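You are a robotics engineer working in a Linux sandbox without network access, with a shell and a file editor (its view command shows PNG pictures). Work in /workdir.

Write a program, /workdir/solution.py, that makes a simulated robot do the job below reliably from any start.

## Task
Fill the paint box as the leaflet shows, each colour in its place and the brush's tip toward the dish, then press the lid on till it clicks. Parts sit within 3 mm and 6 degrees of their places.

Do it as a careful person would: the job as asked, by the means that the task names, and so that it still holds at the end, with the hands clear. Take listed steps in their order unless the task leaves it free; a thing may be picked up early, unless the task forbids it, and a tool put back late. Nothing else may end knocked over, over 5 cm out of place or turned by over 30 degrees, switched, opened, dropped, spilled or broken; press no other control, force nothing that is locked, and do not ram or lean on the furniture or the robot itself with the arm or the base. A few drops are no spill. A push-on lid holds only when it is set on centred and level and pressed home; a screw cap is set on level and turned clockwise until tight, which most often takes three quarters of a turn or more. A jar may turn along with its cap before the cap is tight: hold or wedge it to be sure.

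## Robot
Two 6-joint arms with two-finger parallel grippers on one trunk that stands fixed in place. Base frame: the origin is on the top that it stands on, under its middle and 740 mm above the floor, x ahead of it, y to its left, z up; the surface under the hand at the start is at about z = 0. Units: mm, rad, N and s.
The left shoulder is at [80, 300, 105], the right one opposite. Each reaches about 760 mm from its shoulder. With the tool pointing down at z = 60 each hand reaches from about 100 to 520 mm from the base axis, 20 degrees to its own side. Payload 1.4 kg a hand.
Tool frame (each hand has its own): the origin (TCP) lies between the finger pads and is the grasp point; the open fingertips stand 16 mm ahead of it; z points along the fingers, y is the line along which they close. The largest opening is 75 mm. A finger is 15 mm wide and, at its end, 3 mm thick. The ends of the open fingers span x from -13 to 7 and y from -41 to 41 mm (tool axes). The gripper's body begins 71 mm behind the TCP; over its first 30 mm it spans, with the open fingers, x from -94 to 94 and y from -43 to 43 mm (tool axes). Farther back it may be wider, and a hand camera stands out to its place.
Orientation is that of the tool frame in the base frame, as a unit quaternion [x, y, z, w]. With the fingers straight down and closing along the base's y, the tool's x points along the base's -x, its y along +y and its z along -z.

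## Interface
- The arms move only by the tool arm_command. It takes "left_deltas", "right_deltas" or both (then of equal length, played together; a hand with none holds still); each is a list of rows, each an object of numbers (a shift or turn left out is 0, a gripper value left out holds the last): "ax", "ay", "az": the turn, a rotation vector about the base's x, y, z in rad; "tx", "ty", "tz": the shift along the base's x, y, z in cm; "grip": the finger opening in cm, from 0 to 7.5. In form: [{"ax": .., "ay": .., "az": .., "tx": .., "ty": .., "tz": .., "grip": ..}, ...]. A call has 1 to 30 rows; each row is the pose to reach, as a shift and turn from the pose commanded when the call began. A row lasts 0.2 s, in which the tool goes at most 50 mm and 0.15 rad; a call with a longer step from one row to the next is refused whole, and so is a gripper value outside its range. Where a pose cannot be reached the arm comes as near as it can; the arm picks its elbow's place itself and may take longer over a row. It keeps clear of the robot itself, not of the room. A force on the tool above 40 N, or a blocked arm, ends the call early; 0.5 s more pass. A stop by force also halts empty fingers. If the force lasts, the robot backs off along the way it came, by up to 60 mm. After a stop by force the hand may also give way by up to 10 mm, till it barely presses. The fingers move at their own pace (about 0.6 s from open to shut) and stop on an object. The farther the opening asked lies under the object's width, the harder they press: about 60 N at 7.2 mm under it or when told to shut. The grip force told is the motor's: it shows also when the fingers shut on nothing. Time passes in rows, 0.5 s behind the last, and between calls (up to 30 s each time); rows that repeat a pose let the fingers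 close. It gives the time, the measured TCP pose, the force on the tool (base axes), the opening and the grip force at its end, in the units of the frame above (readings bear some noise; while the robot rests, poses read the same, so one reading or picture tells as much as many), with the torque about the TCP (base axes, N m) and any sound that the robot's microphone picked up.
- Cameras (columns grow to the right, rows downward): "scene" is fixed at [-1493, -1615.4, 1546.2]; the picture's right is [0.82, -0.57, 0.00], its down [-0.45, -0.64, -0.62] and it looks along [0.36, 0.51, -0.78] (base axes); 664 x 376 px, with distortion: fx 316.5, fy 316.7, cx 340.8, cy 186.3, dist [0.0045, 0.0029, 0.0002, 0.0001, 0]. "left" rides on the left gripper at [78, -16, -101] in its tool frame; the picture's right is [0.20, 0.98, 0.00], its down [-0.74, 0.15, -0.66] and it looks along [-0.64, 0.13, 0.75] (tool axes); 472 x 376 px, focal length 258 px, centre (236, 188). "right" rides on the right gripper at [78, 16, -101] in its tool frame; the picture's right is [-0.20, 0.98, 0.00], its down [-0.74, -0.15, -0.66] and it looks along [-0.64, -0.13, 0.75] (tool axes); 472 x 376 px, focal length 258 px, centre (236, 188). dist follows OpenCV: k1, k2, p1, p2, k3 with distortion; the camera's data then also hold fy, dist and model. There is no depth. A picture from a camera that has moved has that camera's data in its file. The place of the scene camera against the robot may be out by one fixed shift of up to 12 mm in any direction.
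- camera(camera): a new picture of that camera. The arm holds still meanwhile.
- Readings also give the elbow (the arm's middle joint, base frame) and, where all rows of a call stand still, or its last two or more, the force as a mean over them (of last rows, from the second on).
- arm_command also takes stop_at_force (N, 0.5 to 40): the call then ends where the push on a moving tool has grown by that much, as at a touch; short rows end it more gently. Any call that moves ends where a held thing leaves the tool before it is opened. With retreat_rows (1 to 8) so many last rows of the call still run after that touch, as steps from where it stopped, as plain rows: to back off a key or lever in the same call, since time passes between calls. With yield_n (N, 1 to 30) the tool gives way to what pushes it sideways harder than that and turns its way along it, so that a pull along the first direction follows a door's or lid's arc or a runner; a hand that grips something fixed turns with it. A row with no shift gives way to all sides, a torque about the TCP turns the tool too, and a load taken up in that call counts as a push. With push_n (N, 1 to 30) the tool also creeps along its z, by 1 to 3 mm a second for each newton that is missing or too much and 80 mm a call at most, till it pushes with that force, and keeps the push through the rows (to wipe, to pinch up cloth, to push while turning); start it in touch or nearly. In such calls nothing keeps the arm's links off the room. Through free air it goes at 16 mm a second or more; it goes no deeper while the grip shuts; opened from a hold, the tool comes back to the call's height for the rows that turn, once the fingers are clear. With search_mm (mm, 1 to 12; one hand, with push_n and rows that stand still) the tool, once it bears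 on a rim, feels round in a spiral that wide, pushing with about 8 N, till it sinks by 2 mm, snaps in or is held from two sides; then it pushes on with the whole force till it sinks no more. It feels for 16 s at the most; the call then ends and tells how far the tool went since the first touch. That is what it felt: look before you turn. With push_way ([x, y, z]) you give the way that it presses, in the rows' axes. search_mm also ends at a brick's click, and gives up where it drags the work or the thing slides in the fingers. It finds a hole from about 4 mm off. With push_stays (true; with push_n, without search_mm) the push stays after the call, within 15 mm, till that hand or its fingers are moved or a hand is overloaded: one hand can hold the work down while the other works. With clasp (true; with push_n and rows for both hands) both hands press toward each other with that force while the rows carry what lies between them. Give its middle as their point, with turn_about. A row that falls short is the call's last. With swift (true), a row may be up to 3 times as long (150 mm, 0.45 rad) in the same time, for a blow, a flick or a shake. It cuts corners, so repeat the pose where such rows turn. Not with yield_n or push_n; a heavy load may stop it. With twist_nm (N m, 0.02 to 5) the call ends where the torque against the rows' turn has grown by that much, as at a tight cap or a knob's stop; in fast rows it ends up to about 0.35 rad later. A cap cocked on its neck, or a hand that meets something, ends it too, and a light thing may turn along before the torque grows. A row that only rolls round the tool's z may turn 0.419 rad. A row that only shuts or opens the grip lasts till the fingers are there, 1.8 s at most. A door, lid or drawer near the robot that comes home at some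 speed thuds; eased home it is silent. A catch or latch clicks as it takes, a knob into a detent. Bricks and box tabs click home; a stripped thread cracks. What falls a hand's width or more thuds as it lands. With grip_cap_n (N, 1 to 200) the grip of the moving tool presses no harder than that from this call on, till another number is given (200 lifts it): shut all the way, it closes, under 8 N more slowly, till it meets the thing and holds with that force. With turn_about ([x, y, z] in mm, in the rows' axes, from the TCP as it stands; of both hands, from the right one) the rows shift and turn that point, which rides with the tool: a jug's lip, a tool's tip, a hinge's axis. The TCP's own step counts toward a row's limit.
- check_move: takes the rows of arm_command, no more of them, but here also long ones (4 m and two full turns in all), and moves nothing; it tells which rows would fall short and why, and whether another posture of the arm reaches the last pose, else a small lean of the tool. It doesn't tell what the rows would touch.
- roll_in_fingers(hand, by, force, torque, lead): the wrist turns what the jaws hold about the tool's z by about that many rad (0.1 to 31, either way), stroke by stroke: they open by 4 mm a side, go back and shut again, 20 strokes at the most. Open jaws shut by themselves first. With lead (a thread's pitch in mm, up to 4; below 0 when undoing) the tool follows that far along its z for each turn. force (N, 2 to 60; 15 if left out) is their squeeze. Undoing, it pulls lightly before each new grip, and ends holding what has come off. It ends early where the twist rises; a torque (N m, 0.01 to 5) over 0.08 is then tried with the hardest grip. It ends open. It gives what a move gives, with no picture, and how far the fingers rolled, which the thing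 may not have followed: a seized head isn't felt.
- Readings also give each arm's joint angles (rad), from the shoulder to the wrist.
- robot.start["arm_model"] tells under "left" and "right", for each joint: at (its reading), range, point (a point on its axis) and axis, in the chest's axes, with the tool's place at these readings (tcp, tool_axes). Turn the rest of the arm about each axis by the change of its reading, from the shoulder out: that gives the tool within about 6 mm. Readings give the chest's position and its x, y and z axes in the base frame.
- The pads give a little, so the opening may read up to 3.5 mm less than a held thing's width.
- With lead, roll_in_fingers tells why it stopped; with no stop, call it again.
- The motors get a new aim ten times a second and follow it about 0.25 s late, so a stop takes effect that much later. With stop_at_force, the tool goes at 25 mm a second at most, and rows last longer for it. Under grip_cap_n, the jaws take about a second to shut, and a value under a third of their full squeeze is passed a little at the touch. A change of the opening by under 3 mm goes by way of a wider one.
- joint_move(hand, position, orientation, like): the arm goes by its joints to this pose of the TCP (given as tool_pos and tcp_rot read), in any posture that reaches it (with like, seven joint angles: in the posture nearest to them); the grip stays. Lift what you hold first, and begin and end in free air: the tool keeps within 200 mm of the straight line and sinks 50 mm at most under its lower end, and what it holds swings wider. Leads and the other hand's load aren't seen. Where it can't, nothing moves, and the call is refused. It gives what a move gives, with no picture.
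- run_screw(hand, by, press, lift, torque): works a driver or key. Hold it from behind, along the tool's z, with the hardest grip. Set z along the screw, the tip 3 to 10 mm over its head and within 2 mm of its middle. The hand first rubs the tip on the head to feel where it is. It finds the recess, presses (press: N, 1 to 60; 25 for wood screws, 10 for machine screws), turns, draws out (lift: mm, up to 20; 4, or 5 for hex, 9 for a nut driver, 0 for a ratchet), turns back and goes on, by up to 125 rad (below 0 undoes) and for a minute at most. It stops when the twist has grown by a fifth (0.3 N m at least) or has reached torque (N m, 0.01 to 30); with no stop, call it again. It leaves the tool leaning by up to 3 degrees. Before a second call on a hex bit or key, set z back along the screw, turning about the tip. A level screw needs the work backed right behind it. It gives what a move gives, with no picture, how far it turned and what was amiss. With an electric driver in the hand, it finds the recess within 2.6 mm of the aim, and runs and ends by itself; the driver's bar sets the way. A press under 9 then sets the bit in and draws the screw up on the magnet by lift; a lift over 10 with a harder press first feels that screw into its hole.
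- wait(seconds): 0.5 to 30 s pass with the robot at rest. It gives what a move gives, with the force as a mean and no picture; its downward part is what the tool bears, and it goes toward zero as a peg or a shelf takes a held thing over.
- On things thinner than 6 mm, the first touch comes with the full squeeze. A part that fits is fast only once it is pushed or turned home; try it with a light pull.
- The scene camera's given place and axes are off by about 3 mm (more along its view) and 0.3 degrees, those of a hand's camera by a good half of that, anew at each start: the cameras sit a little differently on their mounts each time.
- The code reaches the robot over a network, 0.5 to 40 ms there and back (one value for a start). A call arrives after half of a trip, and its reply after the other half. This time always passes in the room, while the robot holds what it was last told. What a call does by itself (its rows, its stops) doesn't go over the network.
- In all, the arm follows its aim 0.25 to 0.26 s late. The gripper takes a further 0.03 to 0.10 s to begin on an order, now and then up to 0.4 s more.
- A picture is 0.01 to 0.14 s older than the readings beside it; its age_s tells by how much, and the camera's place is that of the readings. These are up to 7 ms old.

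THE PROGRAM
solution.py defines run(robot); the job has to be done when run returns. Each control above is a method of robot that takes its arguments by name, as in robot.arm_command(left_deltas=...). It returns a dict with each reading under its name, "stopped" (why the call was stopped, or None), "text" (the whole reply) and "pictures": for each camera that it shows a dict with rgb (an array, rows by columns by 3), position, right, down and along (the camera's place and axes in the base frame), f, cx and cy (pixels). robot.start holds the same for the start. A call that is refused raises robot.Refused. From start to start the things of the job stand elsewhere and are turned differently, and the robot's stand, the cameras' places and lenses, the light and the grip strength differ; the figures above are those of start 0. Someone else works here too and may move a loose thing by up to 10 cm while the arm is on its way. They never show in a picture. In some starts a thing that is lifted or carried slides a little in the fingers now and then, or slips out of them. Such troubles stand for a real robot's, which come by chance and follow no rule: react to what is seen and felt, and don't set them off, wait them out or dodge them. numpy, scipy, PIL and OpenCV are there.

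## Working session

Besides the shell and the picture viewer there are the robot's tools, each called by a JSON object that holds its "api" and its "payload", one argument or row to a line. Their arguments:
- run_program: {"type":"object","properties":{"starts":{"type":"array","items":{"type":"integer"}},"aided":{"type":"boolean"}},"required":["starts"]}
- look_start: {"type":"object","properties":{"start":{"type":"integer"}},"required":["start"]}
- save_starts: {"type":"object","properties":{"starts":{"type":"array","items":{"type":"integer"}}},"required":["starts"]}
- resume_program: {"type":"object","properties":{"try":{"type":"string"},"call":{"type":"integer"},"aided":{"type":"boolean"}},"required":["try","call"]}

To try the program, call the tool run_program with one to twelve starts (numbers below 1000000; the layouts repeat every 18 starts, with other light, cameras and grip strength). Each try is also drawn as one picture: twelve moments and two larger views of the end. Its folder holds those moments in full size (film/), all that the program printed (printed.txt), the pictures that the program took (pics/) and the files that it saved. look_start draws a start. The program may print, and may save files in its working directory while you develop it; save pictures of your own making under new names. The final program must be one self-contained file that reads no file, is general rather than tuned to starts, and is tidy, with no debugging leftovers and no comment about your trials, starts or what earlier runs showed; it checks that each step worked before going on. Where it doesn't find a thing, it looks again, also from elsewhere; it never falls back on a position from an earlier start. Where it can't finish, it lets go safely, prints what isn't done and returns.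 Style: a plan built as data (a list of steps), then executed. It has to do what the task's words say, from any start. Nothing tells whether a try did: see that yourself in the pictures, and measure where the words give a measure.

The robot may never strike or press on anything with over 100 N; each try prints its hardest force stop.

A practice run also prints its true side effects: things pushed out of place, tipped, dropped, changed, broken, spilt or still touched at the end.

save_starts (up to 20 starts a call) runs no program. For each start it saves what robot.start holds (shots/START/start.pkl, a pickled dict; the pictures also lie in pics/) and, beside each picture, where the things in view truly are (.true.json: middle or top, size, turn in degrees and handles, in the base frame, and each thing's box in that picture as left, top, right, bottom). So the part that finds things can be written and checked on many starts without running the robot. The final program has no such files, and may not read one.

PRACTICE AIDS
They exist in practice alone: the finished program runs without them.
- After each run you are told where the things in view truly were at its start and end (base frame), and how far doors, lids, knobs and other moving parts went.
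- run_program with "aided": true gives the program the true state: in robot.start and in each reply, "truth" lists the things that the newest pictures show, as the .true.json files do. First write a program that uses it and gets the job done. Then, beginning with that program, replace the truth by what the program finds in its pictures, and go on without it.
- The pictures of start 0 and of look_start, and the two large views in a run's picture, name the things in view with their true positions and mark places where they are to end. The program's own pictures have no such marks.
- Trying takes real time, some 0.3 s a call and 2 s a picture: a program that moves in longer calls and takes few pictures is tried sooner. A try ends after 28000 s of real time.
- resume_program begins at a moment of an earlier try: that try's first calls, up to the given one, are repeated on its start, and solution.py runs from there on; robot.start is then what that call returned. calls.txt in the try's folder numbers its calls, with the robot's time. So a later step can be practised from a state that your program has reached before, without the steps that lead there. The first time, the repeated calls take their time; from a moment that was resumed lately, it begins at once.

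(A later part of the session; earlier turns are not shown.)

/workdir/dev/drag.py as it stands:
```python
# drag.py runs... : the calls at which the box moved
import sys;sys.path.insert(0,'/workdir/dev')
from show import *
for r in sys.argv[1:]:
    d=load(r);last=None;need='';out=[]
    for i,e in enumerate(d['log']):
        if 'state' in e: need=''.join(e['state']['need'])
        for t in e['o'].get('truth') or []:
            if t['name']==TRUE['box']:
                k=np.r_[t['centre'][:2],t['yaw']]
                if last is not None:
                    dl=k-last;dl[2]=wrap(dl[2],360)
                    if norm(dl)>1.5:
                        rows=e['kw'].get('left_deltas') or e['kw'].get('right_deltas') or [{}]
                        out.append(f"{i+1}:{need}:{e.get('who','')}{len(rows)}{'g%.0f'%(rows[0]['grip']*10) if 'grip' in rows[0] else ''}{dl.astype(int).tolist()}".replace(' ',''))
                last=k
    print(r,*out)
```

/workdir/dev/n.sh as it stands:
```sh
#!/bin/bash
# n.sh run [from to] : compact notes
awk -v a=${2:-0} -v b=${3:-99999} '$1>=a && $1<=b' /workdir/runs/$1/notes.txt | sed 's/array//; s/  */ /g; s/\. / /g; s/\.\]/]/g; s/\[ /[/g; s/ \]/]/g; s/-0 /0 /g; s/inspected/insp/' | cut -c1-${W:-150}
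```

{"api": "run_program", "payload": {
  "starts": [3,4,5,6,8,9,10,11],
  "aided": true
}}

```text
start 3: the program ran to its end; ended at 694 s after 571 calls; force stops 0; side effects: none; picture: runs/023_start3/film.png
truly, at the start (base frame, mm): paint box middle [241.0, 189.0, 5.0], turned 85.0 degrees; pan rail middle [334.0, 154.0, 4.0], turned -91.0 degrees; yellow paint pan middle [456.0, 289.0, 6.0], turned -26.0 degrees; red paint pan middle [394.0, 481.0, 6.0], turned -48.0 degrees; paint brush middle [393.0, 352.0, 13.0], turned -94.0 degrees; paint box lid middle [415.0, 107.0, 10.0], turned -87.0 degrees; brush rest middle [394.0, 374.0, 6.0], turned -94.0 degrees; paint box leaflet middle [593.0, 195.0, 133.0], turned -90.0 degrees; paint pan tray middle [249.0, 440.0, 6.0], turned -90.0 degrees; paint pan tray middle [249.0, -50.0, 6.0], turned -90.0 degrees
truly, at the end (base frame, mm): paint box middle [239.0, 192.0, 5.0], turned 85.0 degrees; pan rail middle [230.0, 176.0, 10.0], turned -95.0 degrees; teal paint pan middle [106.0, 471.0, 6.0], turned -115.0 degrees; black paint pan middle [300.0, 571.0, 6.0], turned 87.0 degrees; paint box lid middle [415.0, 107.0, 10.0], turned -87.0 degrees; grey paint pan middle [276.0, 390.0, 10.0], turned -83.0 degrees; paint pan tray middle [249.0, 440.0, 6.0], turned -90.0 degrees; paint pan tray middle [249.0, -50.0, 6.0], turned -90.0 degrees; paint box leaflet middle [593.0, 195.0, 133.0], turned -90.0 degrees
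Stopped, as the purple is nowhere to be seen. Not done: put in purple, put in blue, put in teal, put in green, put in brown, put in black, put in brush, put in dish, review box, put in lid, press home lid.
calls 571 pics 121 cpu 45

start 4: the program ran to its end; ended at 1365 s after 1145 calls; force stops 0; side effects: none; picture: runs/023_start4/film.png
truly, at the start (base frame, mm): paint box middle [254.0, 74.0, 5.0], turned -90.0 degrees; pan rail middle [313.0, 132.0, 4.0], turned -90.0 degrees; yellow paint pan middle [413.0, 466.0, 6.0], turned 125.0 degrees; pink paint pan middle [465.0, 88.0, 6.0], turned 15.0 degrees; teal paint pan middle [385.0, 196.0, 6.0], turned 33.0 degrees; black paint pan middle [362.0, 343.0, 6.0], turned -80.0 degrees; mixing dish middle [153.0, 70.0, 6.0], turned -28.0 degrees; paint brush middle [440.0, 263.0, 13.0], turned -102.0 degrees; paint box lid middle [396.0, 44.0, 10.0], turned 85.0 degrees; brush rest middle [444.0, 284.0, 6.0], turned -102.0 degrees; paint pan tray middle [249.0, 340.0, 6.0], turned -90.0 degrees; paint pan tray middle [262.0, -166.0, 6.0], turned -81.0 degrees; paint box leaflet middle [593.0, 92.0, 133.0], turned -89.0 degrees
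truly, at the end (base frame, mm): paint box lid middle [255.0, 77.0, 15.0], turned 91.0 degrees; paint pan tray middle [249.0, 340.0, 6.0], turned -90.0 degrees; paint pan tray middle [262.0, -166.0, 6.0], turned -81.0 degrees; brush rest middle [444.0, 284.0, 6.0], turned -102.0 degrees
The paint box is filled and its lid has clicked shut.
calls 1145 pics 208 cpu 70

start 5: the program ran to its end; ended at 1194 s after 1027 calls; force stops 0; side effects: none; picture: runs/023_start5/film.png
truly, at the start (base frame, mm): paint box middle [294.0, 145.0, 5.0], turned -90.0 degrees; pan rail middle [381.0, 187.0, 4.0], turned -91.0 degrees; yellow paint pan middle [385.0, 511.0, 6.0], turned 148.0 degrees; purple paint pan middle [502.0, -104.0, 6.0], turned -95.0 degrees; black paint pan middle [427.0, 297.0, 6.0], turned 170.0 degrees; paint brush middle [432.0, 400.0, 13.0], turned -75.0 degrees; paint box lid middle [466.0, 135.0, 10.0], turned -83.0 degrees; grey paint pan middle [326.0, 340.0, 10.0], turned -83.0 degrees; brush rest middle [426.0, 421.0, 6.0], turned -75.0 degrees; paint pan tray middle [299.0, 390.0, 6.0], turned -90.0 degrees; paint pan tray middle [299.0, -100.0, 6.0], turned -90.0 degrees; paint box leaflet middle [650.0, 256.0, 133.0], turned -91.0 degrees
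truly, at the end (base frame, mm): paint box middle [300.0, 147.0, 5.0], turned -93.0 degrees; paint box lid middle [300.0, 147.0, 15.0], turned -93.0 degrees; paint pan tray middle [299.0, 390.0, 6.0], turned -90.0 degrees; grey paint pan middle [326.0, 340.0, 10.0], turned -83.0 degrees; brush rest middle [426.0, 421.0, 6.0], turned -75.0 degrees; paint pan tray middle [299.0, -100.0, 6.0], turned -90.0 degrees
The paint box is filled and its lid has clicked shut.
calls 1027 pics 198 cpu 69

start 6: the program ran to its end; ended at 1134 s after 916 calls; force stops 0; side effects: none; picture: runs/023_start6/film.png
truly, at the start (base frame, mm): paint box middle [294.0, 145.0, 5.0], turned -90.0 degrees; pan rail middle [371.0, 151.0, 4.0], turned -94.0 degrees; orange paint pan middle [375.0, 19.0, 6.0], turned -78.0 degrees; red paint pan middle [349.0, 290.0, 6.0], turned 91.0 degrees; pink paint pan middle [161.0, -94.0, 6.0], turned 162.0 degrees; purple paint pan middle [404.0, -57.0, 6.0], turned 35.0 degrees; teal paint pan middle [213.0, 96.0, 6.0], turned -82.0 degrees; green paint pan middle [166.0, -226.0, 6.0], turned 177.0 degrees; brown paint pan middle [121.0, -93.0, 6.0], turned 116.0 degrees; black paint pan middle [322.0, 404.0, 10.0], turned -20.0 degrees; mixing dish middle [462.0, -62.0, 6.0], turned -5.0 degrees; paint brush middle [487.0, 368.0, 13.0], turned -105.0 degrees; paint box lid middle [456.0, 103.0, 10.0], turned -88.0 degrees; grey paint pan middle [326.0, 340.0, 10.0], turned -83.0 degrees; brush rest middle [493.0, 390.0, 6.0], turned -105.0 degrees; paint pan tray middle [299.0, 390.0, 6.0], turned -90.0 degrees
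truly, at the end (base frame, mm): paint box middle [291.0, 148.0, 5.0], turned -89.0 degrees; pan rail middle [298.0, 166.0, 10.0], turned -89.0 degrees; yellow paint pan middle [297.0, 251.0, 15.0], turned -89.0 degrees; orange paint pan middle [297.0, 232.0, 15.0], turned 91.0 degrees; red paint pan middle [297.0, 214.0, 15.0], turned -89.0 degrees; pink paint pan middle [297.0, 194.0, 15.0], turned 91.0 degrees; purple paint pan middle [298.0, 176.0, 15.0], turned 91.0 degrees; blue paint pan middle [298.0, 157.0, 15.0], turned 91.0 degrees; teal paint pan middle [299.0, 137.0, 15.0], turned -89.0 degrees; green paint pan middle [299.0, 118.0, 15.0], turned 91.0 degrees; brown paint pan middle [299.0, 99.0, 15.0], turned 91.0 degrees; black paint pan middle [299.0, 81.0, 15.0], turned -89.0 degrees; mixing dish middle [462.0, -62.0, 6.0], turned -5.0 degrees; paint brush middle [489.0, 367.0, 14.0], turned -105.0 degrees; paint box lid middle [456.0, 103.0, 10.0], turned -88.0 degrees; paint pan tray middle [299.0, 390.0, 6.0], turned -90.0 degrees
Stopped, as the brush is nowhere to be seen. Not done: put in brush, put in dish, review box, put in lid, press home lid.
calls 916 pics 188 cpu 93

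start 8: the program ran to its end; ended at 988 s after 845 calls; force stops 0; side effects: none; picture: runs/023_start8/film.png
truly, at the start (base frame, mm): paint box middle [320.0, 125.0, 5.0], turned -88.0 degrees; pan rail middle [218.0, 102.0, 4.0], turned 87.0 degrees; black paint pan middle [462.0, 321.0, 6.0], turned -175.0 degrees; paint brush middle [404.0, 380.0, 13.0], turned -88.0 degrees; paint box lid middle [462.0, 148.0, 10.0], turned 91.0 degrees; brush rest middle [403.0, 402.0, 6.0], turned -88.0 degrees; paint pan tray middle [259.0, 398.0, 6.0], turned -100.0 degrees; paint pan tray middle [259.0, -133.0, 6.0], turned -82.0 degrees; paint box leaflet middle [645.0, 136.0, 133.0], turned -92.0 degrees
truly, at the end (base frame, mm): paint box middle [326.0, 129.0, 5.0], turned -89.0 degrees; paint box lid middle [326.0, 129.0, 15.0], turned 91.0 degrees; paint pan tray middle [259.0, 398.0, 6.0], turned -100.0 degrees; brush rest middle [403.0, 402.0, 6.0], turned -88.0 degrees; paint pan tray middle [259.0, -133.0, 6.0], turned -82.0 degrees
The paint box is filled and its lid has clicked shut.
calls 845 pics 169 cpu 49

start 9: the program ran to its end; ended at 1114 s after 954 calls; force stops 0; side effects: none; picture: runs/023_start9/film.png
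truly, at the start (base frame, mm): paint box middle [204.0, 119.0, 5.0], turned -35.0 degrees; pan rail middle [386.0, 180.0, 4.0], turned -86.0 degrees; blue paint pan middle [479.0, 468.0, 6.0], turned 8.0 degrees; brown paint pan middle [481.0, -152.0, 6.0], turned 32.0 degrees; paint brush middle [416.0, 373.0, 13.0], turned -104.0 degrees; paint box lid middle [467.0, 148.0, 10.0], turned -93.0 degrees; grey paint pan middle [326.0, 340.0, 10.0], turned -83.0 degrees; brush rest middle [422.0, 394.0, 6.0], turned -104.0 degrees; paint pan tray middle [299.0, 390.0, 6.0], turned -90.0 degrees; paint pan tray middle [341.0, -118.0, 6.0], turned -86.0 degrees; paint box leaflet middle [634.0, 176.0, 133.0], turned -91.0 degrees
truly, at the end (base frame, mm): paint box lid middle [198.0, 122.0, 15.0], turned 145.0 degrees; paint pan tray middle [299.0, 390.0, 6.0], turned -90.0 degrees; paint pan tray middle [341.0, -118.0, 6.0], turned -86.0 degrees
The paint box is filled and its lid has clicked shut.
calls 954 pics 202 cpu 52

start 10: the program ran to its end; ended at 1107 s after 961 calls; force stops 0; side effects: none; picture: runs/023_start10/film.png
truly, at the start (base frame, mm): paint box middle [199.0, 104.0, 5.0], turned -89.0 degrees; pan rail middle [273.0, 97.0, 4.0], turned -90.0 degrees; paint box lid middle [384.0, 96.0, 10.0], turned -96.0 degrees; paint pan tray middle [199.0, 340.0, 6.0], turned -90.0 degrees; paint box leaflet middle [543.0, 95.0, 133.0], turned -90.0 degrees; paint pan tray middle [199.0, -150.0, 6.0], turned -90.0 degrees
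truly, at the end (base frame, mm): paint box lid middle [199.0, 111.0, 15.0], turned -90.0 degrees; paint pan tray middle [199.0, 340.0, 6.0], turned -90.0 degrees; paint pan tray middle [199.0, -150.0, 6.0], turned -90.0 degrees
The paint box is filled and its lid has clicked shut.
calls 961 pics 194 cpu 57

start 11: the program ran to its end; ended at 948 s after 814 calls; force stops 0; side effects: none; picture: runs/023_start11/film.png
truly, at the start (base frame, mm): paint box middle [200.0, 37.0, 5.0], turned 161.0 degrees; pan rail middle [373.0, 119.0, 4.0], turned -93.0 degrees; yellow paint pan middle [493.0, 257.0, 6.0], turned 128.0 degrees; orange paint pan middle [429.0, -171.0, 6.0], turned -101.0 degrees; red paint pan middle [386.0, 377.0, 6.0], turned 99.0 degrees; pink paint pan middle [485.0, -141.0, 6.0], turned -76.0 degrees; black paint pan middle [505.0, 184.0, 6.0], turned 95.0 degrees; paint brush middle [447.0, 316.0, 13.0], turned -83.0 degrees; paint box lid middle [443.0, 98.0, 10.0], turned -88.0 degrees; brush rest middle [444.0, 338.0, 6.0], turned -83.0 degrees; paint pan tray middle [299.0, -150.0, 6.0], turned -90.0 degrees; paint pan tray middle [222.0, 371.0, 6.0], turned -64.0 degrees; paint box leaflet middle [650.0, 112.0, 133.0], turned -91.0 degrees
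truly, at the end (base frame, mm): paint box lid middle [198.0, 41.0, 15.0], turned -20.0 degrees; paint pan tray middle [222.0, 371.0, 6.0], turned -64.0 degrees; brush rest middle [444.0, 338.0, 6.0], turned -83.0 degrees; paint pan tray middle [299.0, -150.0, 6.0], turned -90.0 degrees
The paint box is filled and its lid has clicked shut.
calls 814 pics 167 cpu 48
```

```bash
cd /workdir; cat > dev/sum.sh <<'E'
#!/bin/bash
# sum.sh NNN : setbacks etc. of all starts of a run
for r in /workdir/runs/$1_start*; do r=$(basename $r); echo "== $r pecks $(grep -c aimed /workdir/runs/$r/notes.txt) relays $(grep -c RELAY /workdir/runs/$r/notes.txt)"; W=${W:-120} /workdir/dev/n.sh $r | awk '/SETBACK/{if(p ~ /insp|down/)print p} /SETBACK|REVIEWED|REPLY|REFUSED|Error|search |missing \[./{print} {p=$0}' | sed 's/SETBACK the/!/; s/does not lie flat in its place/notflat/; s/is not where it was/gone/'; done
E
chmod +x dev/sum.sh; dev/sum.sh 023; python3 dev/drag.py 023_start{3,4,5,6,8,9,10,11}
```

```text
== 023_start10 pecks 20 relays 2
60 missing []
104 insp BRR (3.8, ([1.3, 0.4, 1.7, -0.1, -1.3, 0])) [-16.9 8.3 6 0 1 18]
104 ! rail notflat
657 ! black gone
901 REVIEWED {}
953 REPLY None ['heard: snap']
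== 023_start11 pecks 17 relays 0
60 missing []
753 REVIEWED {}
806 REPLY None ['heard: snap']
== 023_start3 pecks 6 relays 4
60 missing ['grey']
355 insp BRP (4.3, ([-1 , 1.7, 3.9, 1.1, 1.4, -0.9])) [-44.9 8.1 9 0 0 20]
355 ! pink notflat
433 ! purple is not between the fingers
565 search purple False [81 4 0] [87.0, 8.0, 8.0]
== 023_start4 pecks 22 relays 2
60 missing []
531 insp BRP (inf, ([2.8, -2.5, 4.9, 0 , 0.6, -0.8])) [-24 5 14 0 0 25]
531 ! purple notflat
1081 REVIEWED {}
1137 REPLY None ['heard: snap']
== 023_start5 pecks 17 relays 2
60 missing []
96 insp BRR (inf, ([1.3, 4.4, 4 , 0.1, 0 , -0.5])) [-16 12 11 0 0 18]
96 ! rail notflat
715 insp BRB (2.7, ([-0.3, -0.6, 2.5, 0 , 0.2, -0])) [-29.5 -15 6 0 0 15]
715 ! brush notflat
783 insp BRB (2.6, ([0.1, -0.2, 2.1, 0 , -0.4, -1])) [-29.5 -15 6 -1 0 15]
783 ! brush notflat
875 ! dish gone
881 search dish True [147 149 0] [149.0, 144.0, 6.0]
959 REVIEWED {}
1019 REPLY None ['heard: snap']
== 023_start6 pecks 16 relays 2
2 REPLY None ['head pan, tilt: [0.241, 0.963]']
4 REPLY None ['head pan, tilt: [0.241, 0.963]']
7 REPLY None ['head pan, tilt: [0.241, 0.963]']
10 REPLY None ['head pan, tilt: [0.241, 0.963]']
13 REPLY None ['head pan, tilt: [0.241, 0.963]']
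16 REPLY None ['head pan, tilt: [0.241, 0.963]']
19 REPLY None ['head pan, tilt: [0.241, 0.963]']
22 REPLY None ['head pan, tilt: [0.241, 0.963]']
25 REPLY None ['head pan, tilt: [0.241, 0.963]']
26 REPLY None ['head pan, tilt: [0.241, 0.963]']
29 REPLY None ['head pan, tilt: [0.241, 0.963]']
32 REPLY None ['head pan, tilt: [0.241, 0.963]']
34 REPLY None ['head pan, tilt: [0.241, 0.963]']
37 REPLY None ['head pan, tilt: [0.241, 0.963]']
40 REPLY None ['head pan, tilt: [0.241, 0.963]']
43 REPLY None ['head pan, tilt: [0.241, 0.963]']
46 REPLY None ['head pan, tilt: [0.241, 0.963]']
49 REPLY None ['head pan, tilt: [0.241, 0.963]']
52 REPLY None ['head pan, tilt: [0.241, 0.963]']
55 REPLY None ['head pan, tilt: [0.241, 0.963]']
56 REPLY None ['head pan, tilt: [0.241, 0.963]']
59 REPLY None ['head pan, tilt: [0.241, 0.963]']
60 missing []
67 REPLY None ['head pan, tilt: [0.241, 0.963]']
69 REPLY None ['head pan, tilt: [0.241, 0.963]']
71 REPLY None ['head pan, tilt: [0.241, 0.963]']
72 REPLY None ['head pan, tilt: [0.241, 0.963]']
74 REPLY None ['head pan, tilt: [0.241, 0.963]']
75 REPLY None ['head pan, tilt: [0.241, 0.963]']
77 REPLY None ['head pan, tilt: [0.241, 0.963]']
79 REPLY None ['head pan, tilt: [0.241, 0.963]']
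81 REPLY None ['head pan, tilt: [0.241, 0.963]']
82 REPLY None ['head pan, tilt: [0.241, 0.963]']
83 REPLY None ['head pan, tilt: [0.241, 0.963]']
84 REPLY None ['head pan, tilt: [0.241, 0.963]']
85 REPLY None ['head pan, tilt: [0.241, 0.963]']
86 REPLY None ['head pan, tilt: [0.241, 0.963]']
87 REPLY None ['head pan, tilt: [0.241, 0.963]']
88 REPLY None ['head pan, tilt: [0.241, 0.963]']
90 REPLY None ['head pan, tilt: [0.241, 0.963]']
92 REPLY None ['head pan, tilt: [0.241, 0.963]']
93 REPLY None ['head pan, tilt: [0.241, 0.963]']
94 REPLY None ['head pan, tilt: [0.241, 0.963]']
98 REPLY None ['head pan, tilt: [0.241, 0.963]']
106 REPLY None ['head pan, tilt: [0.241, 0.963]']
108 REPLY None ['head pan, tilt: [0.241, 0.963]']
110 REPLY None ['head pan, tilt: [0.241, 0.963]']
111 REPLY None ['head pan, tilt: [0.241, 0.963]']
112 REPLY None ['head pan, tilt: [0.241, 0.963]']
113 REPLY None ['head pan, tilt: [0.241, 0.963]']
114 REPLY None ['head pan, tilt: [0.241, 0.963]']
115 REPLY None ['head pan, tilt: [0.241, 0.963]']
117 REPLY None ['head pan, tilt: [0.241, 0.963]']
118 REPLY None ['head pan, tilt: [0.241, 0.963]']
120 REPLY None ['head pan, tilt: [0.241, 0.963]']
121 REPLY None ['head pan, tilt: [0.241, 0.963]']
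123 REPLY None ['head pan, tilt: [0.241, 0.963]']
125 REPLY None ['head pan, tilt: [0.241, 0.963]']
126 REPLY None ['head pan, tilt: [0.241, 0.963]']
127 REPLY None ['head pan, tilt: [0.241, 0.963]']
128 REPLY None ['head pan, tilt: [0.241, 0.963]']
129 REPLY None ['head pan, tilt: [0.241, 0.963]']
130 REPLY None ['head pan, tilt: [0.241, 0.963]']
131 REPLY None ['head pan, tilt: [0.241, 0.963]']
132 REPLY None ['head pan, tilt: [0.241, 0.963]']
133 REPLY None ['head pan, tilt: [0.241, 0.963]']
135 REPLY None ['head pan, tilt: [0.241, 0.963]']
136 REPLY None ['head pan, tilt: [0.241, 0.963]']
138 REPLY None ['head pan, tilt: [0.241, 0.963]']
139 REPLY None ['head pan, tilt: [0.241, 0.963]']
140 REPLY None ['head pan, tilt: [0.241, 0.963]']
144 REPLY None ['head pan, tilt: [0.241, 0.963]']
152 REPLY None ['head pan, tilt: [0.241, 0.963]']
154 REPLY None ['head pan, tilt: [0.241, 0.963]']
156 REPLY None ['head pan, tilt: [0.241, 0.963]']
157 REPLY None ['head pan, tilt: [0.241, 0.963]']
158 REPLY None ['head pan, tilt: [0.241, 0.963]']
159 REPLY None ['head pan, tilt: [0.241, 0.963]']
160 REPLY None ['head pan, tilt: [0.241, 0.963]']
161 REPLY None ['head pan, tilt: [0.241, 0.963]']
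162 REPLY None ['head pan, tilt: [0.241, 0.963]']
163 REPLY None ['head pan, tilt: [0.241, 0.963]']
164 REPLY None ['head pan, tilt: [0.241, 0.963]']
165 REPLY None ['head pan, tilt: [0.241, 0.963]']
167 REPLY None ['head pan, tilt: [0.241, 0.963]']
168 REPLY None ['head pan, tilt: [0.241, 0.963]']
170 REPLY None ['head pan, tilt: [0.241, 0.963]']
172 REPLY None ['head pan, tilt: [0.241, 0.963]']
174 REPLY None ['head pan, tilt: [0.241, 0.963]']
175 REPLY None ['head pan, tilt: [0.241, 0.963]']
176 REPLY None ['head pan, tilt: [0.241, 0.963]']
177 REPLY None ['head pan, tilt: [0.241, 0.963]']
178 REPLY None ['head pan, tilt: [0.241, 0.963]']
179 REPLY None ['head pan, tilt: [0.241, 0.963]']
180 REPLY None ['head pan, tilt: [0.241, 0.963]']
181 REPLY None ['head pan, tilt: [0.241, 0.963]']
182 REPLY None ['head pan, tilt: [0.241, 0.963]']
183 REPLY None ['head pan, tilt: [0.241, 0.963]']
184 REPLY None ['head pan, tilt: [0.241, 0.963]']
185 REPLY None ['head pan, tilt: [0.241, 0.963]']
186 REPLY None ['head pan, tilt: [0.241, 0.963]']
187 REPLY None ['head pan, tilt: [0.241, 0.963]']
188 REPLY None ['head pan, tilt: [0.241, 0.963]']
189 REPLY None ['head pan, tilt: [0.241, 0.963]']
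191 REPLY None ['head pan, tilt: [0.241, 0.963]']
192 REPLY None ['head pan, tilt: [0.241, 0.963]']
194 REPLY None ['head pan, tilt: [0.241, 0.963]']
195 REPLY None ['head pan, tilt: [0.241, 0.963]']
196 REPLY None ['head pan, tilt: [0.241, 0.963]']
200 REPLY None ['head pan, tilt: [0.241, 0.963]']
208 REPLY None ['head pan, tilt: [0.241, 0.963]']
210 REPLY None ['head pan, tilt: [0.241, 0.963]']
212 REPLY None ['head pan, tilt: [0.241, 0.963]']
213 REPLY None ['head pan, tilt: [0.241, 0.963]']
215 REPLY None ['head pan, tilt: [0.241, 0.963]']
216 REPLY None ['head pan, tilt: [0.241, 0.963]']
218 REPLY None ['head pan, tilt: [0.241, 0.963]']
220 REPLY None ['head pan, tilt: [0.241, 0.963]']
222 REPLY None ['head pan, tilt: [0.241, 0.963]']
223 REPLY None ['head pan, tilt: [0.241, 0.963]']
224 REPLY None ['head pan, tilt: [0.241, 0.963]']
225 REPLY None ['head pan, tilt: [0.241, 0.963]']
226 REPLY None ['head pan, tilt: [0.241, 0.963]']
228 REPLY None ['head pan, tilt: [0.241, 0.963]']
229 REPLY None ['head pan, tilt: [0.241, 0.963]']
230 REPLY None ['head pan, tilt: [0.241, 0.963]']
231 REPLY None ['head pan, tilt: [0.241, 0.963]']
232 REPLY None ['head pan, tilt: [0.241, 0.963]']
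233 REPLY None ['head pan, tilt: [0.241, 0.963]']
235 REPLY None ['head pan, tilt: [0.241, 0.963]']
236 REPLY None ['head pan, tilt: [0.241, 0.963]']
238 REPLY None ['head pan, tilt: [0.241, 0.963]']
239 REPLY None ['head pan, tilt: [0.241, 0.963]']
241 REPLY None ['head pan, tilt: [0.241, 0.963]']
242 REPLY None ['head pan, tilt: [0.241, 0.963]']
243 REPLY None ['head pan, tilt: [0.241, 0.963]']
247 REPLY None ['head pan, tilt: [0.241, 0.963]']
255 REPLY None ['head pan, tilt: [0.241, 0.963]']
257 REPLY None ['head pan, tilt: [0.241, 0.963]']
259 REPLY None ['head pan, tilt: [0.241, 0.963]']
260 REPLY None ['head pan, tilt: [0.241, 0.963]']
262 REPLY None ['head pan, tilt: [0.241, 0.963]']
263 REPLY None ['head pan, tilt: [0.241, 0.963]']
265 REPLY None ['head pan, tilt: [0.241, 0.963]']
267 REPLY None ['head pan, tilt: [0.241, 0.963]']
269 REPLY None ['head pan, tilt: [0.241, 0.963]']
270 REPLY None ['head pan, tilt: [0.241, 0.963]']
271 REPLY None ['head pan, tilt: [0.241, 0.963]']
272 REPLY None ['head pan, tilt: [0.241, 0.963]']
274 REPLY None ['head pan, tilt: [0.241, 0.963]']
275 REPLY None ['head pan, tilt: [0.241, 0.963]']
277 REPLY None ['head pan, tilt: [0.241, 0.963]']
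278 REPLY None ['head pan, tilt: [0.241, 0.963]']
279 REPLY None ['head pan, tilt: [0.241, 0.963]']
283 REPLY None ['head pan, tilt: [0.241, 0.963]']
291 REPLY None ['head pan, tilt: [0.241, 0.963]']
293 REPLY None ['head pan, tilt: [0.241, 0.963]']
295 REPLY None ['head pan, tilt: [0.241, 0.963]']
296 REPLY None ['head pan, tilt: [0.241, 0.963]']
297 REPLY None ['head pan, tilt: [0.241, 0.963]']
298 REPLY None ['head pan, tilt: [0.241, 0.963]']
299 REPLY None ['head pan, tilt: [0.241, 0.963]']
300 REPLY None ['head pan, tilt: [0.241, 0.963]']
302 REPLY None ['head pan, tilt: [0.241, 0.963]']
303 REPLY None ['head pan, tilt: [0.241, 0.963]']
305 REPLY None ['head pan, tilt: [0.241, 0.963]']
307 REPLY None ['head pan, tilt: [0.241, 0.963]']
309 REPLY None ['head pan, tilt: [0.241, 0.963]']
310 REPLY None ['head pan, tilt: [0.241, 0.963]']
311 REPLY None ['head pan, tilt: [0.241, 0.963]']
312 REPLY None ['head pan, tilt: [0.241, 0.963]']
313 REPLY None ['head pan, tilt: [0.241, 0.963]']
314 REPLY None ['head pan, tilt: [0.241, 0.963]']
315 REPLY None ['head pan, tilt: [0.241, 0.963]']
317 REPLY None ['head pan, tilt: [0.241, 0.963]']
319 REPLY None ['head pan, tilt: [0.241, 0.963]']
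320 REPLY None ['head pan, tilt: [0.241, 0.963]']
321 REPLY None ['head pan, tilt: [0.241, 0.963]']
323 REPLY None ['head pan, tilt: [0.241, 0.963]']
324 REPLY None ['head pan, tilt: [0.241, 0.963]']
325 REPLY None ['head pan, tilt: [0.241, 0.963]']
326 REPLY None ['head pan, tilt: [0.241, 0.963]']
327 REPLY None ['head pan, tilt: [0.241, 0.963]']
328 REPLY None ['head pan, tilt: [0.241, 0.963]']
330 REPLY None ['head pan, tilt: [0.241, 0.963]']
331 REPLY None ['head pan, tilt: [0.241, 0.963]']
332 REPLY None ['head pan, tilt: [0.241, 0.963]']
334 REPLY None ['head pan, tilt: [0.241, 0.963]']
335 REPLY None ['head pan, tilt: [0.241, 0.963]']
336 REPLY None ['head pan, tilt: [0.241, 0.963]']
338 REPLY None ['head pan, tilt: [0.241, 0.963]']
339 REPLY None ['head pan, tilt: [0.241, 0.963]']
340 REPLY None ['head pan, tilt: [0.241, 0.963]']
342 REPLY None ['head pan, tilt: [0.241, 0.963]']
343 REPLY None ['head pan, tilt: [0.241, 0.963]']
345 REPLY None ['head pan, tilt: [0.241, 0.963]']
346 REPLY None ['head pan, tilt: [0.241, 0.963]']
348 REPLY None ['head pan, tilt: [0.241, 0.963]']
349 REPLY None ['head pan, tilt: [0.241, 0.963]']
350 REPLY None ['head pan, tilt: [0.241, 0.963]']
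354 REPLY None ['head pan, tilt: [0.241, 0.963]']
360 REPLY None ['head pan, tilt: [0.241, 0.963]']
362 REPLY None ['head pan, tilt: [0.241, 0.963]']
364 REPLY None ['head pan, tilt: [0.241, 0.963]']
365 REPLY None ['head pan, tilt: [0.241, 0.963]']
366 REPLY None ['head pan, tilt: [0.241, 0.963]']
367 REPLY None ['head pan, tilt: [0.241, 0.963]']
368 REPLY None ['head pan, tilt: [0.241, 0.963]']
369 REPLY None ['head pan, tilt: [0.241, 0.963]']
370 REPLY None ['head pan, tilt: [0.241, 0.963]']
371 REPLY None ['head pan, tilt: [0.241, 0.963]']
372 REPLY None ['head pan, tilt: [0.241, 0.963]']
373 REPLY None ['head pan, tilt: [0.241, 0.963]']
374 REPLY None ['head pan, tilt: [0.241, 0.963]']
375 REPLY None ['head pan, tilt: [0.241, 0.963]']
376 REPLY None ['head pan, tilt: [0.241, 0.963]']
378 REPLY None ['head pan, tilt: [0.241, 0.963]']
379 REPLY None ['head pan, tilt: [0.241, 0.963]']
383 REPLY None ['head pan, tilt: [0.241, 0.963]']
385 REPLY None ['head pan, tilt: [0.241, 0.963]']
386 REPLY None ['head pan, tilt: [0.241, 0.963]']
387 REPLY None ['head pan, tilt: [0.241, 0.963]']
388 REPLY None ['head pan, tilt: [0.241, 0.963]']
389 REPLY None ['head pan, tilt: [0.241, 0.963]']
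390 REPLY None ['head pan, tilt: [0.241, 0.963]']
391 REPLY None ['head pan, tilt: [0.241, 0.963]']
399 REPLY None ['head pan, tilt: [0.241, 0.963]']
401 REPLY None ['head pan, tilt: [0.241, 0.963]']
403 REPLY None ['head pan, tilt: [0.241, 0.963]']
404 REPLY None ['head pan, tilt: [0.241, 0.963]']
405 REPLY None ['head pan, tilt: [0.241, 0.963]']
406 REPLY None ['head pan, tilt: [0.241, 0.963]']
407 REPLY None ['head pan, tilt: [0.241, 0.963]']
409 REPLY None ['head pan, tilt: [0.241, 0.963]']
410 REPLY None ['head pan, tilt: [0.241, 0.963]']
412 REPLY None ['head pan, tilt: [0.241, 0.963]']
413 REPLY None ['head pan, tilt: [0.241, 0.963]']
415 REPLY None ['head pan, tilt: [0.241, 0.963]']
417 REPLY None ['head pan, tilt: [0.241, 0.963]']
418 REPLY None ['head pan, tilt: [0.241, 0.963]']
419 REPLY None ['head pan, tilt: [0.241, 0.963]']
420 REPLY None ['head pan, tilt: [0.241, 0.963]']
421 REPLY None ['head pan, tilt: [0.241, 0.963]']
422 REPLY None ['head pan, tilt: [0.241, 0.963]']
423 REPLY None ['head pan, tilt: [0.241, 0.963]']
424 REPLY None ['head pan, tilt: [0.241, 0.963]']
425 REPLY None ['head pan, tilt: [0.241, 0.963]']
426 REPLY None ['head pan, tilt: [0.241, 0.963]']
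428 REPLY None ['head pan, tilt: [0.241, 0.963]']
429 REPLY None ['head pan, tilt: [0.241, 0.963]']
430 REPLY None ['head pan, tilt: [0.241, 0.963]']
432 REPLY None ['head pan, tilt: [0.241, 0.963]']
433 REPLY None ['head pan, tilt: [0.241, 0.963]']
434 REPLY None ['head pan, tilt: [0.241, 0.963]']
438 REPLY None ['head pan, tilt: [0.241, 0.963]']
446 REPLY None ['head pan, tilt: [0.241, 0.963]']
448 REPLY None ['head pan, tilt: [0.241, 0.963]']
450 REPLY None ['head pan, tilt: [0.241, 0.963]']
451 REPLY None ['head pan, tilt: [0.241, 0.963]']
453 REPLY None ['head pan, tilt: [0.241, 0.963]']
454 REPLY None ['head pan, tilt: [0.241, 0.963]']
456 REPLY None ['head pan, tilt: [0.241, 0.963]']
458 REPLY None ['head pan, tilt: [0.241, 0.963]']
460 REPLY None ['head pan, tilt: [0.241, 0.963]']
461 REPLY None ['head pan, tilt: [0.241, 0.963]']
462 REPLY None ['head pan, tilt: [0.241, 0.963]']
463 REPLY None ['head pan, tilt: [0.241, 0.963]']
464 REPLY None ['head pan, tilt: [0.241, 0.963]']
466 REPLY None ['head pan, tilt: [0.241, 0.963]']
467 REPLY None ['head pan, tilt: [0.241, 0.963]']
469 REPLY None ['head pan, tilt: [0.241, 0.963]']
470 REPLY None ['head pan, tilt: [0.241, 0.963]']
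471 REPLY None ['head pan, tilt: [0.241, 0.963]']
475 REPLY None ['head pan, tilt: [0.241, 0.963]']
481 REPLY None ['head pan, tilt: [0.241, 0.963]']
483 REPLY None ['head pan, tilt: [0.241, 0.963]']
485 REPLY None ['head pan, tilt: [0.241, 0.963]']
487 REPLY None ['head pan, tilt: [0.241, 0.963]']
489 REPLY None ['head pan, tilt: [0.241, 0.963]']
490 REPLY None ['head pan, tilt: [0.241, 0.963]']
494 REPLY None ['head pan, tilt: [0.241, 0.963]']
496 REPLY None ['head pan, tilt: [0.241, 0.963]']
497 REPLY None ['head pan, tilt: [0.241, 0.963]']
498 REPLY None ['head pan, tilt: [0.241, 0.963]']
499 REPLY None ['head pan, tilt: [0.241, 0.963]']
500 REPLY None ['head pan, tilt: [0.241, 0.963]']
501 REPLY None ['head pan, tilt: [0.241, 0.963]']
509 REPLY None ['head pan, tilt: [0.241, 0.963]']
511 REPLY None ['head pan, tilt: [0.241, 0.963]']
513 REPLY None ['head pan, tilt: [0.241, 0.963]']
515 REPLY None ['head pan, tilt: [0.241, 0.963]']
516 REPLY None ['head pan, tilt: [0.241, 0.963]']
518 REPLY None ['head pan, tilt: [0.241, 0.963]']
519 REPLY None ['head pan, tilt: [0.241, 0.963]']
521 REPLY None ['head pan, tilt: [0.241, 0.963]']
523 REPLY None ['head pan, tilt: [0.241, 0.963]']
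525 REPLY None ['head pan, tilt: [0.241, 0.963]']
526 REPLY None ['head pan, tilt: [0.241, 0.963]']
527 REPLY None ['head pan, tilt: [0.241, 0.963]']
528 REPLY None ['head pan, tilt: [0.241, 0.963]']
529 REPLY None ['head pan, tilt: [0.241, 0.963]']
530 REPLY None ['head pan, tilt: [0.241, 0.963]']
532 REPLY None ['head pan, tilt: [0.241, 0.963]']
533 REPLY None ['head pan, tilt: [0.241, 0.963]']
535 REPLY None ['head pan, tilt: [0.241, 0.963]']
536 REPLY None ['head pan, tilt: [0.241, 0.963]']
537 REPLY None ['head pan, tilt: [0.241, 0.963]']
539 REPLY None ['head pan, tilt: [0.241, 0.963]']
540 REPLY None ['head pan, tilt: [0.241, 0.963]']
542 REPLY None ['head pan, tilt: [0.241, 0.963]']
543 REPLY None ['head pan, tilt: [0.241, 0.963]']
544 REPLY None ['head pan, tilt: [0.241, 0.963]']
545 REPLY None ['head pan, tilt: [0.241, 0.963]']
546 REPLY None ['head pan, tilt: [0.241, 0.963]']
547 REPLY None ['head pan, tilt: [0.241, 0.963]']
549 REPLY None ['head pan, tilt: [0.241, 0.963]']
550 REPLY None ['head pan, tilt: [0.241, 0.963]']
551 REPLY None ['head pan, tilt: [0.241, 0.963]']
552 REPLY None ['head pan, tilt: [0.241, 0.963]']
553 REPLY None ['head pan, tilt: [0.241, 0.963]']
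554 REPLY None ['head pan, tilt: [0.241, 0.963]']
555 REPLY None ['head pan, tilt: [0.241, 0.963]']
556 REPLY None ['head pan, tilt: [0.241, 0.963]']
558 REPLY None ['head pan, tilt: [0.241, 0.963]']
559 REPLY None ['head pan, tilt: [0.241, 0.963]']
561 REPLY None ['head pan, tilt: [0.241, 0.963]']
562 REPLY None ['head pan, tilt: [0.241, 0.963]']
563 REPLY None ['head pan, tilt: [0.241, 0.963]']
565 REPLY None ['head pan, tilt: [0.241, 0.963]']
566 REPLY None ['head pan, tilt: [0.241, 0.963]']
567 REPLY None ['head pan, tilt: [0.241, 0.963]']
571 REPLY None ['head pan, tilt: [0.241, 0.963]']
579 REPLY None ['head pan, tilt: [0.241, 0.963]']
581 REPLY None ['head pan, tilt: [0.241, 0.963]']
583 REPLY None ['head pan, tilt: [0.241, 0.963]']
585 REPLY None ['head pan, tilt: [0.241, 0.963]']
586 REPLY None ['head pan, tilt: [0.241, 0.963]']
588 REPLY None ['head pan, tilt: [0.241, 0.963]']
589 REPLY None ['head pan, tilt: [0.241, 0.963]']
591 REPLY None ['head pan, tilt: [0.241, 0.963]']
593 REPLY None ['head pan, tilt: [0.241, 0.963]']
595 REPLY None ['head pan, tilt: [0.241, 0.963]']
596 REPLY None ['head pan, tilt: [0.241, 0.963]']
597 REPLY None ['head pan, tilt: [0.241, 0.963]']
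598 REPLY None ['head pan, tilt: [0.241, 0.963]']
599 REPLY None ['head pan, tilt: [0.241, 0.963]']
600 REPLY None ['head pan, tilt: [0.241, 0.963]']
601 REPLY None ['head pan, tilt: [0.241, 0.963]']
602 REPLY None ['head pan, tilt: [0.241, 0.963]']
603 REPLY None ['head pan, tilt: [0.241, 0.963]']
604 REPLY None ['head pan, tilt: [0.241, 0.963]']
605 REPLY None ['head pan, tilt: [0.241, 0.963]']
606 REPLY None ['head pan, tilt: [0.241, 0.963]']
607 REPLY None ['head pan, tilt: [0.241, 0.963]']
609 REPLY None ['head pan, tilt: [0.241, 0.963]']
610 REPLY None ['head pan, tilt: [0.241, 0.963]']
611 REPLY None ['head pan, tilt: [0.241, 0.963]']
612 REPLY None ['head pan, tilt: [0.241, 0.963]']
613 REPLY None ['head pan, tilt: [0.241, 0.963]']
614 REPLY None ['head pan, tilt: [0.241, 0.963]']
615 REPLY None ['head pan, tilt: [0.241, 0.963]']
616 REPLY None ['head pan, tilt: [0.241, 0.963]']
617 REPLY None ['head pan, tilt: [0.241, 0.963]']
618 REPLY None ['head pan, tilt: [0.241, 0.963]']
619 REPLY None ['head pan, tilt: [0.241, 0.963]']
620 REPLY None ['head pan, tilt: [0.241, 0.963]']
622 REPLY None ['head pan, tilt: [0.241, 0.963]']
623 REPLY None ['head pan, tilt: [0.241, 0.963]']
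624 REPLY None ['head pan, tilt: [0.241, 0.963]']
625 REPLY None ['head pan, tilt: [0.241, 0.963]']
626 REPLY None ['head pan, tilt: [0.241, 0.963]']
627 REPLY None ['head pan, tilt: [0.241, 0.963]']
628 REPLY None ['head pan, tilt: [0.241, 0.963]']
629 REPLY None ['head pan, tilt: [0.241, 0.963]']
630 REPLY None ['head pan, tilt: [0.241, 0.963]']
631 REPLY None ['head pan, tilt: [0.241, 0.963]']
632 REPLY None ['head pan, tilt: [0.241, 0.963]']
633 REPLY None ['head pan, tilt: [0.241, 0.963]']
635 REPLY None ['head pan, tilt: [0.241, 0.963]']
637 REPLY None ['head pan, tilt: [0.241, 0.963]']
638 REPLY None ['head pan, tilt: [0.241, 0.963]']
639 REPLY None ['head pan, tilt: [0.241, 0.963]']
643 REPLY None ['head pan, tilt: [0.241, 0.963]']
651 REPLY None ['head pan, tilt: [0.241, 0.963]']
653 REPLY None ['head pan, tilt: [0.241, 0.963]']
654 ! black gone
655 REPLY None ['head pan, tilt: [0.241, 0.963]']
656 REPLY None ['head pan, tilt: [0.241, 0.963]']
663 REPLY None ['head pan, tilt: [0.241, 0.963]']
665 REPLY None ['head pan, tilt: [0.241, 0.963]']
667 REPLY None ['head pan, tilt: [0.241, 0.963]']
668 REPLY None ['head pan, tilt: [0.241, 0.963]']
670 REPLY None ['head pan, tilt: [0.241, 0.963]']
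671 REPLY None ['head pan, tilt: [0.241, 0.963]']
673 REPLY None ['head pan, tilt: [0.241, 0.963]']
675 REPLY None ['head pan, tilt: [0.241, 0.963]']
677 REPLY None ['head pan, tilt: [0.241, 0.963]']
678 REPLY None ['head pan, tilt: [0.241, 0.963]']
679 REPLY None ['head pan, tilt: [0.241, 0.963]']
680 REPLY None ['head pan, tilt: [0.241, 0.963]']
681 REPLY None ['head pan, tilt: [0.241, 0.963]']
682 REPLY None ['head pan, tilt: [0.241, 0.963]']
684 REPLY None ['head pan, tilt: [0.241, 0.963]']
685 REPLY None ['head pan, tilt: [0.241, 0.963]']
687 REPLY None ['head pan, tilt: [0.241, 0.963]']
688 REPLY None ['head pan, tilt: [0.241, 0.963]']
689 REPLY None ['head pan, tilt: [0.241, 0.963]']
693 REPLY None ['head pan, tilt: [0.241, 0.963]']
701 REPLY None ['head pan, tilt: [0.241, 0.963]']
703 REPLY None ['head pan, tilt: [0.241, 0.963]']
705 REPLY None ['head pan, tilt: [0.241, 0.963]']
706 REPLY None ['head pan, tilt: [0.241, 0.963]']
707 REPLY None ['head pan, tilt: [0.241, 0.963]']
708 REPLY None ['head pan, tilt: [0.241, 0.963]']
710 REPLY None ['head pan, tilt: [0.241, 0.963]']
711 REPLY None ['head pan, tilt: [0.241, 0.963]']
711 ! brush is not between the fingers
712 REPLY None ['head pan, tilt: [0.241, 0.963]']
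713 REPLY None ['head pan, tilt: [0.241, 0.963]']
714 REPLY None ['head pan, tilt: [0.241, 0.963]']
717 REPLY None ['head pan, tilt: [0.241, 0.963]']
721 REPLY None ['head pan, tilt: [0.241, 0.963]']
722 REPLY None ['head pan, tilt: [0.241, 0.963]']
726 REPLY None ['head pan, tilt: [0.241, 0.963]']
730 REPLY None ['head pan, tilt: [0.241, 0.963]']
734 REPLY None ['head pan, tilt: [0.241, 0.963]']
735 search brush True [476 378 13] [487.0, 369.0, 13.0]
742 REPLY None ['head pan, tilt: [0.241, 0.963]']
744 REPLY None ['head pan, tilt: [0.241, 0.963]']
746 REPLY None ['head pan, tilt: [0.241, 0.963]']
747 REPLY None ['head pan, tilt: [0.241, 0.963]']
748 REPLY None ['head pan, tilt: [0.241, 0.963]']
749 REPLY None ['head pan, tilt: [0.241, 0.963]']
750 REPLY None ['head pan, tilt: [0.241, 0.963]']
752 REPLY None ['head pan, tilt: [0.241, 0.963]']
753 REPLY None ['head pan, tilt: [0.241, 0.963]']
753 ! brush is not between the fingers
754 REPLY None ['head pan, tilt: [0.241, 0.963]']
755 REPLY None ['head pan, tilt: [0.241, 0.963]']
756 REPLY None ['head pan, tilt: [0.241, 0.963]']
759 REPLY None ['head pan, tilt: [0.241, 0.963]']
763 REPLY None ['head pan, tilt: [0.241, 0.963]']
764 REPLY None ['head pan, tilt: [0.241, 0.963]']
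768 REPLY None ['head pan, tilt: [0.241, 0.963]']
772 REPLY None ['head pan, tilt: [0.241, 0.963]']
776 REPLY None ['head pan, tilt: [0.241, 0.963]']
777 search brush True [476 378 13] [486.0, 368.0, 13.0]
784 REPLY None ['head pan, tilt: [0.241, 0.963]']
786 REPLY None ['head pan, tilt: [0.241, 0.963]']
788 REPLY None ['head pan, tilt: [0.241, 0.963]']
789 REPLY None ['head pan, tilt: [0.241, 0.963]']
791 REPLY None ['head pan, tilt: [0.241, 0.963]']
792 REPLY None ['head pan, tilt: [0.241, 0.963]']
792 ! brush is not between the fingers
793 REPLY None ['head pan, tilt: [0.241, 0.963]']
794 REPLY None ['head pan, tilt: [0.241, 0.963]']
795 REPLY None ['head pan, tilt: [0.241, 0.963]']
798 REPLY None ['head pan, tilt: [0.241, 0.963]']
802 REPLY None ['head pan, tilt: [0.241, 0.963]']
803 REPLY None ['head pan, tilt: [0.241, 0.963]']
807 REPLY None ['head pan, tilt: [0.241, 0.963]']
811 REPLY None ['head pan, tilt: [0.241, 0.963]']
815 REPLY None ['head pan, tilt: [0.241, 0.963]']
819 REPLY None ['head pan, tilt: [0.241, 0.963]']
823 REPLY None ['head pan, tilt: [0.241, 0.963]']
824 REPLY None ['head pan, tilt: [0.241, 0.963]']
828 REPLY None ['head pan, tilt: [0.241, 0.963]']
832 REPLY None ['head pan, tilt: [0.241, 0.963]']
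833 REPLY None ['head pan, tilt: [0.241, 0.963]']
837 REPLY None ['head pan, tilt: [0.241, 0.963]']
841 REPLY None ['head pan, tilt: [0.241, 0.963]']
845 REPLY None ['head pan, tilt: [0.241, 0.963]']
847 REPLY None ['head pan, tilt: [0.241, 0.963]']
851 REPLY None ['head pan, tilt: [0.241, 0.963]']
855 REPLY None ['head pan, tilt: [0.241, 0.963]']
857 REPLY None ['head pan, tilt: [0.241, 0.963]']
861 REPLY None ['head pan, tilt: [0.241, 0.963]']
865 REPLY None ['head pan, tilt: [0.241, 0.963]']
867 REPLY None ['head pan, tilt: [0.241, 0.963]']
871 REPLY None ['head pan, tilt: [0.241, 0.963]']
875 REPLY None ['head pan, tilt: [0.241, 0.963]']
879 REPLY None ['head pan, tilt: [0.241, 0.963]']
881 REPLY None ['head pan, tilt: [0.241, 0.963]']
885 REPLY None ['head pan, tilt: [0.241, 0.963]']
889 REPLY None ['head pan, tilt: [0.241, 0.963]']
891 REPLY None ['head pan, tilt: [0.241, 0.963]']
895 REPLY None ['head pan, tilt: [0.241, 0.963]']
897 REPLY None ['head pan, tilt: [0.241, 0.963]']
901 REPLY None ['head pan, tilt: [0.241, 0.963]']
905 REPLY None ['head pan, tilt: [0.241, 0.963]']
907 REPLY None ['head pan, tilt: [0.241, 0.963]']
908 search brush False [479 379 9] [489.0, 367.0, 14.0]
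909 REPLY None ['head pan, tilt: [0.241, 0.963]']
910 REPLY None ['head pan, tilt: [0.241, 0.963]']
912 REPLY None ['head pan, tilt: [0.241, 0.963]']
914 REPLY None ['head pan, tilt: [0.241, 0.963]']
916 REPLY None ['head pan, tilt: [0.241, 0.963]']
== 023_start8 pecks 15 relays 1
60 missing []
105 insp BRR (3.8, ([1.6, 0.1, 1.9, 0.3, -1.1, 0.1])) [-15.7 7.6 6 0 1 18]
105 ! rail notflat
778 REVIEWED {}
837 REPLY None ['heard: snap']
== 023_start9 pecks 18 relays 1
60 missing []
112 insp BRR (inf, ([3.8, 0.4, 1.8, -0.3, -1.2, 0.1])) [-13.8 7.5 6 0 1 18]
112 ! rail notflat
178 insp BRR (3.9, ([1.5, -0.3, 1.8, -0.4, -1.2, -0])) [-16 7.1 6 0 1 18]
178 ! rail notflat
281 insp BRY (5.3, ([-1.7, 0 , 3.4, -0.5, 13.2, -1.1])) [-105 7 9 -1 21 25]
281 ! yellow notflat
891 REVIEWED {}
946 REPLY None ['heard: snap']
023_start3
023_start4
023_start5 323:red:grip<release3g29[2,1,0] 360:pink:grip<release3g29[4,0,-2] 429:purple:grip<release3g29[2,0,0]
023_start6
023_start8 185:yellow:grip<release3g29[3,0,-1] 244:orange:grip<release3g29[3,0,-1]
023_start9
023_start10 302:red:grip<release3g29[1,1,-1]
023_start11 604:brown:grip<release3g29[1,3,-1]
```

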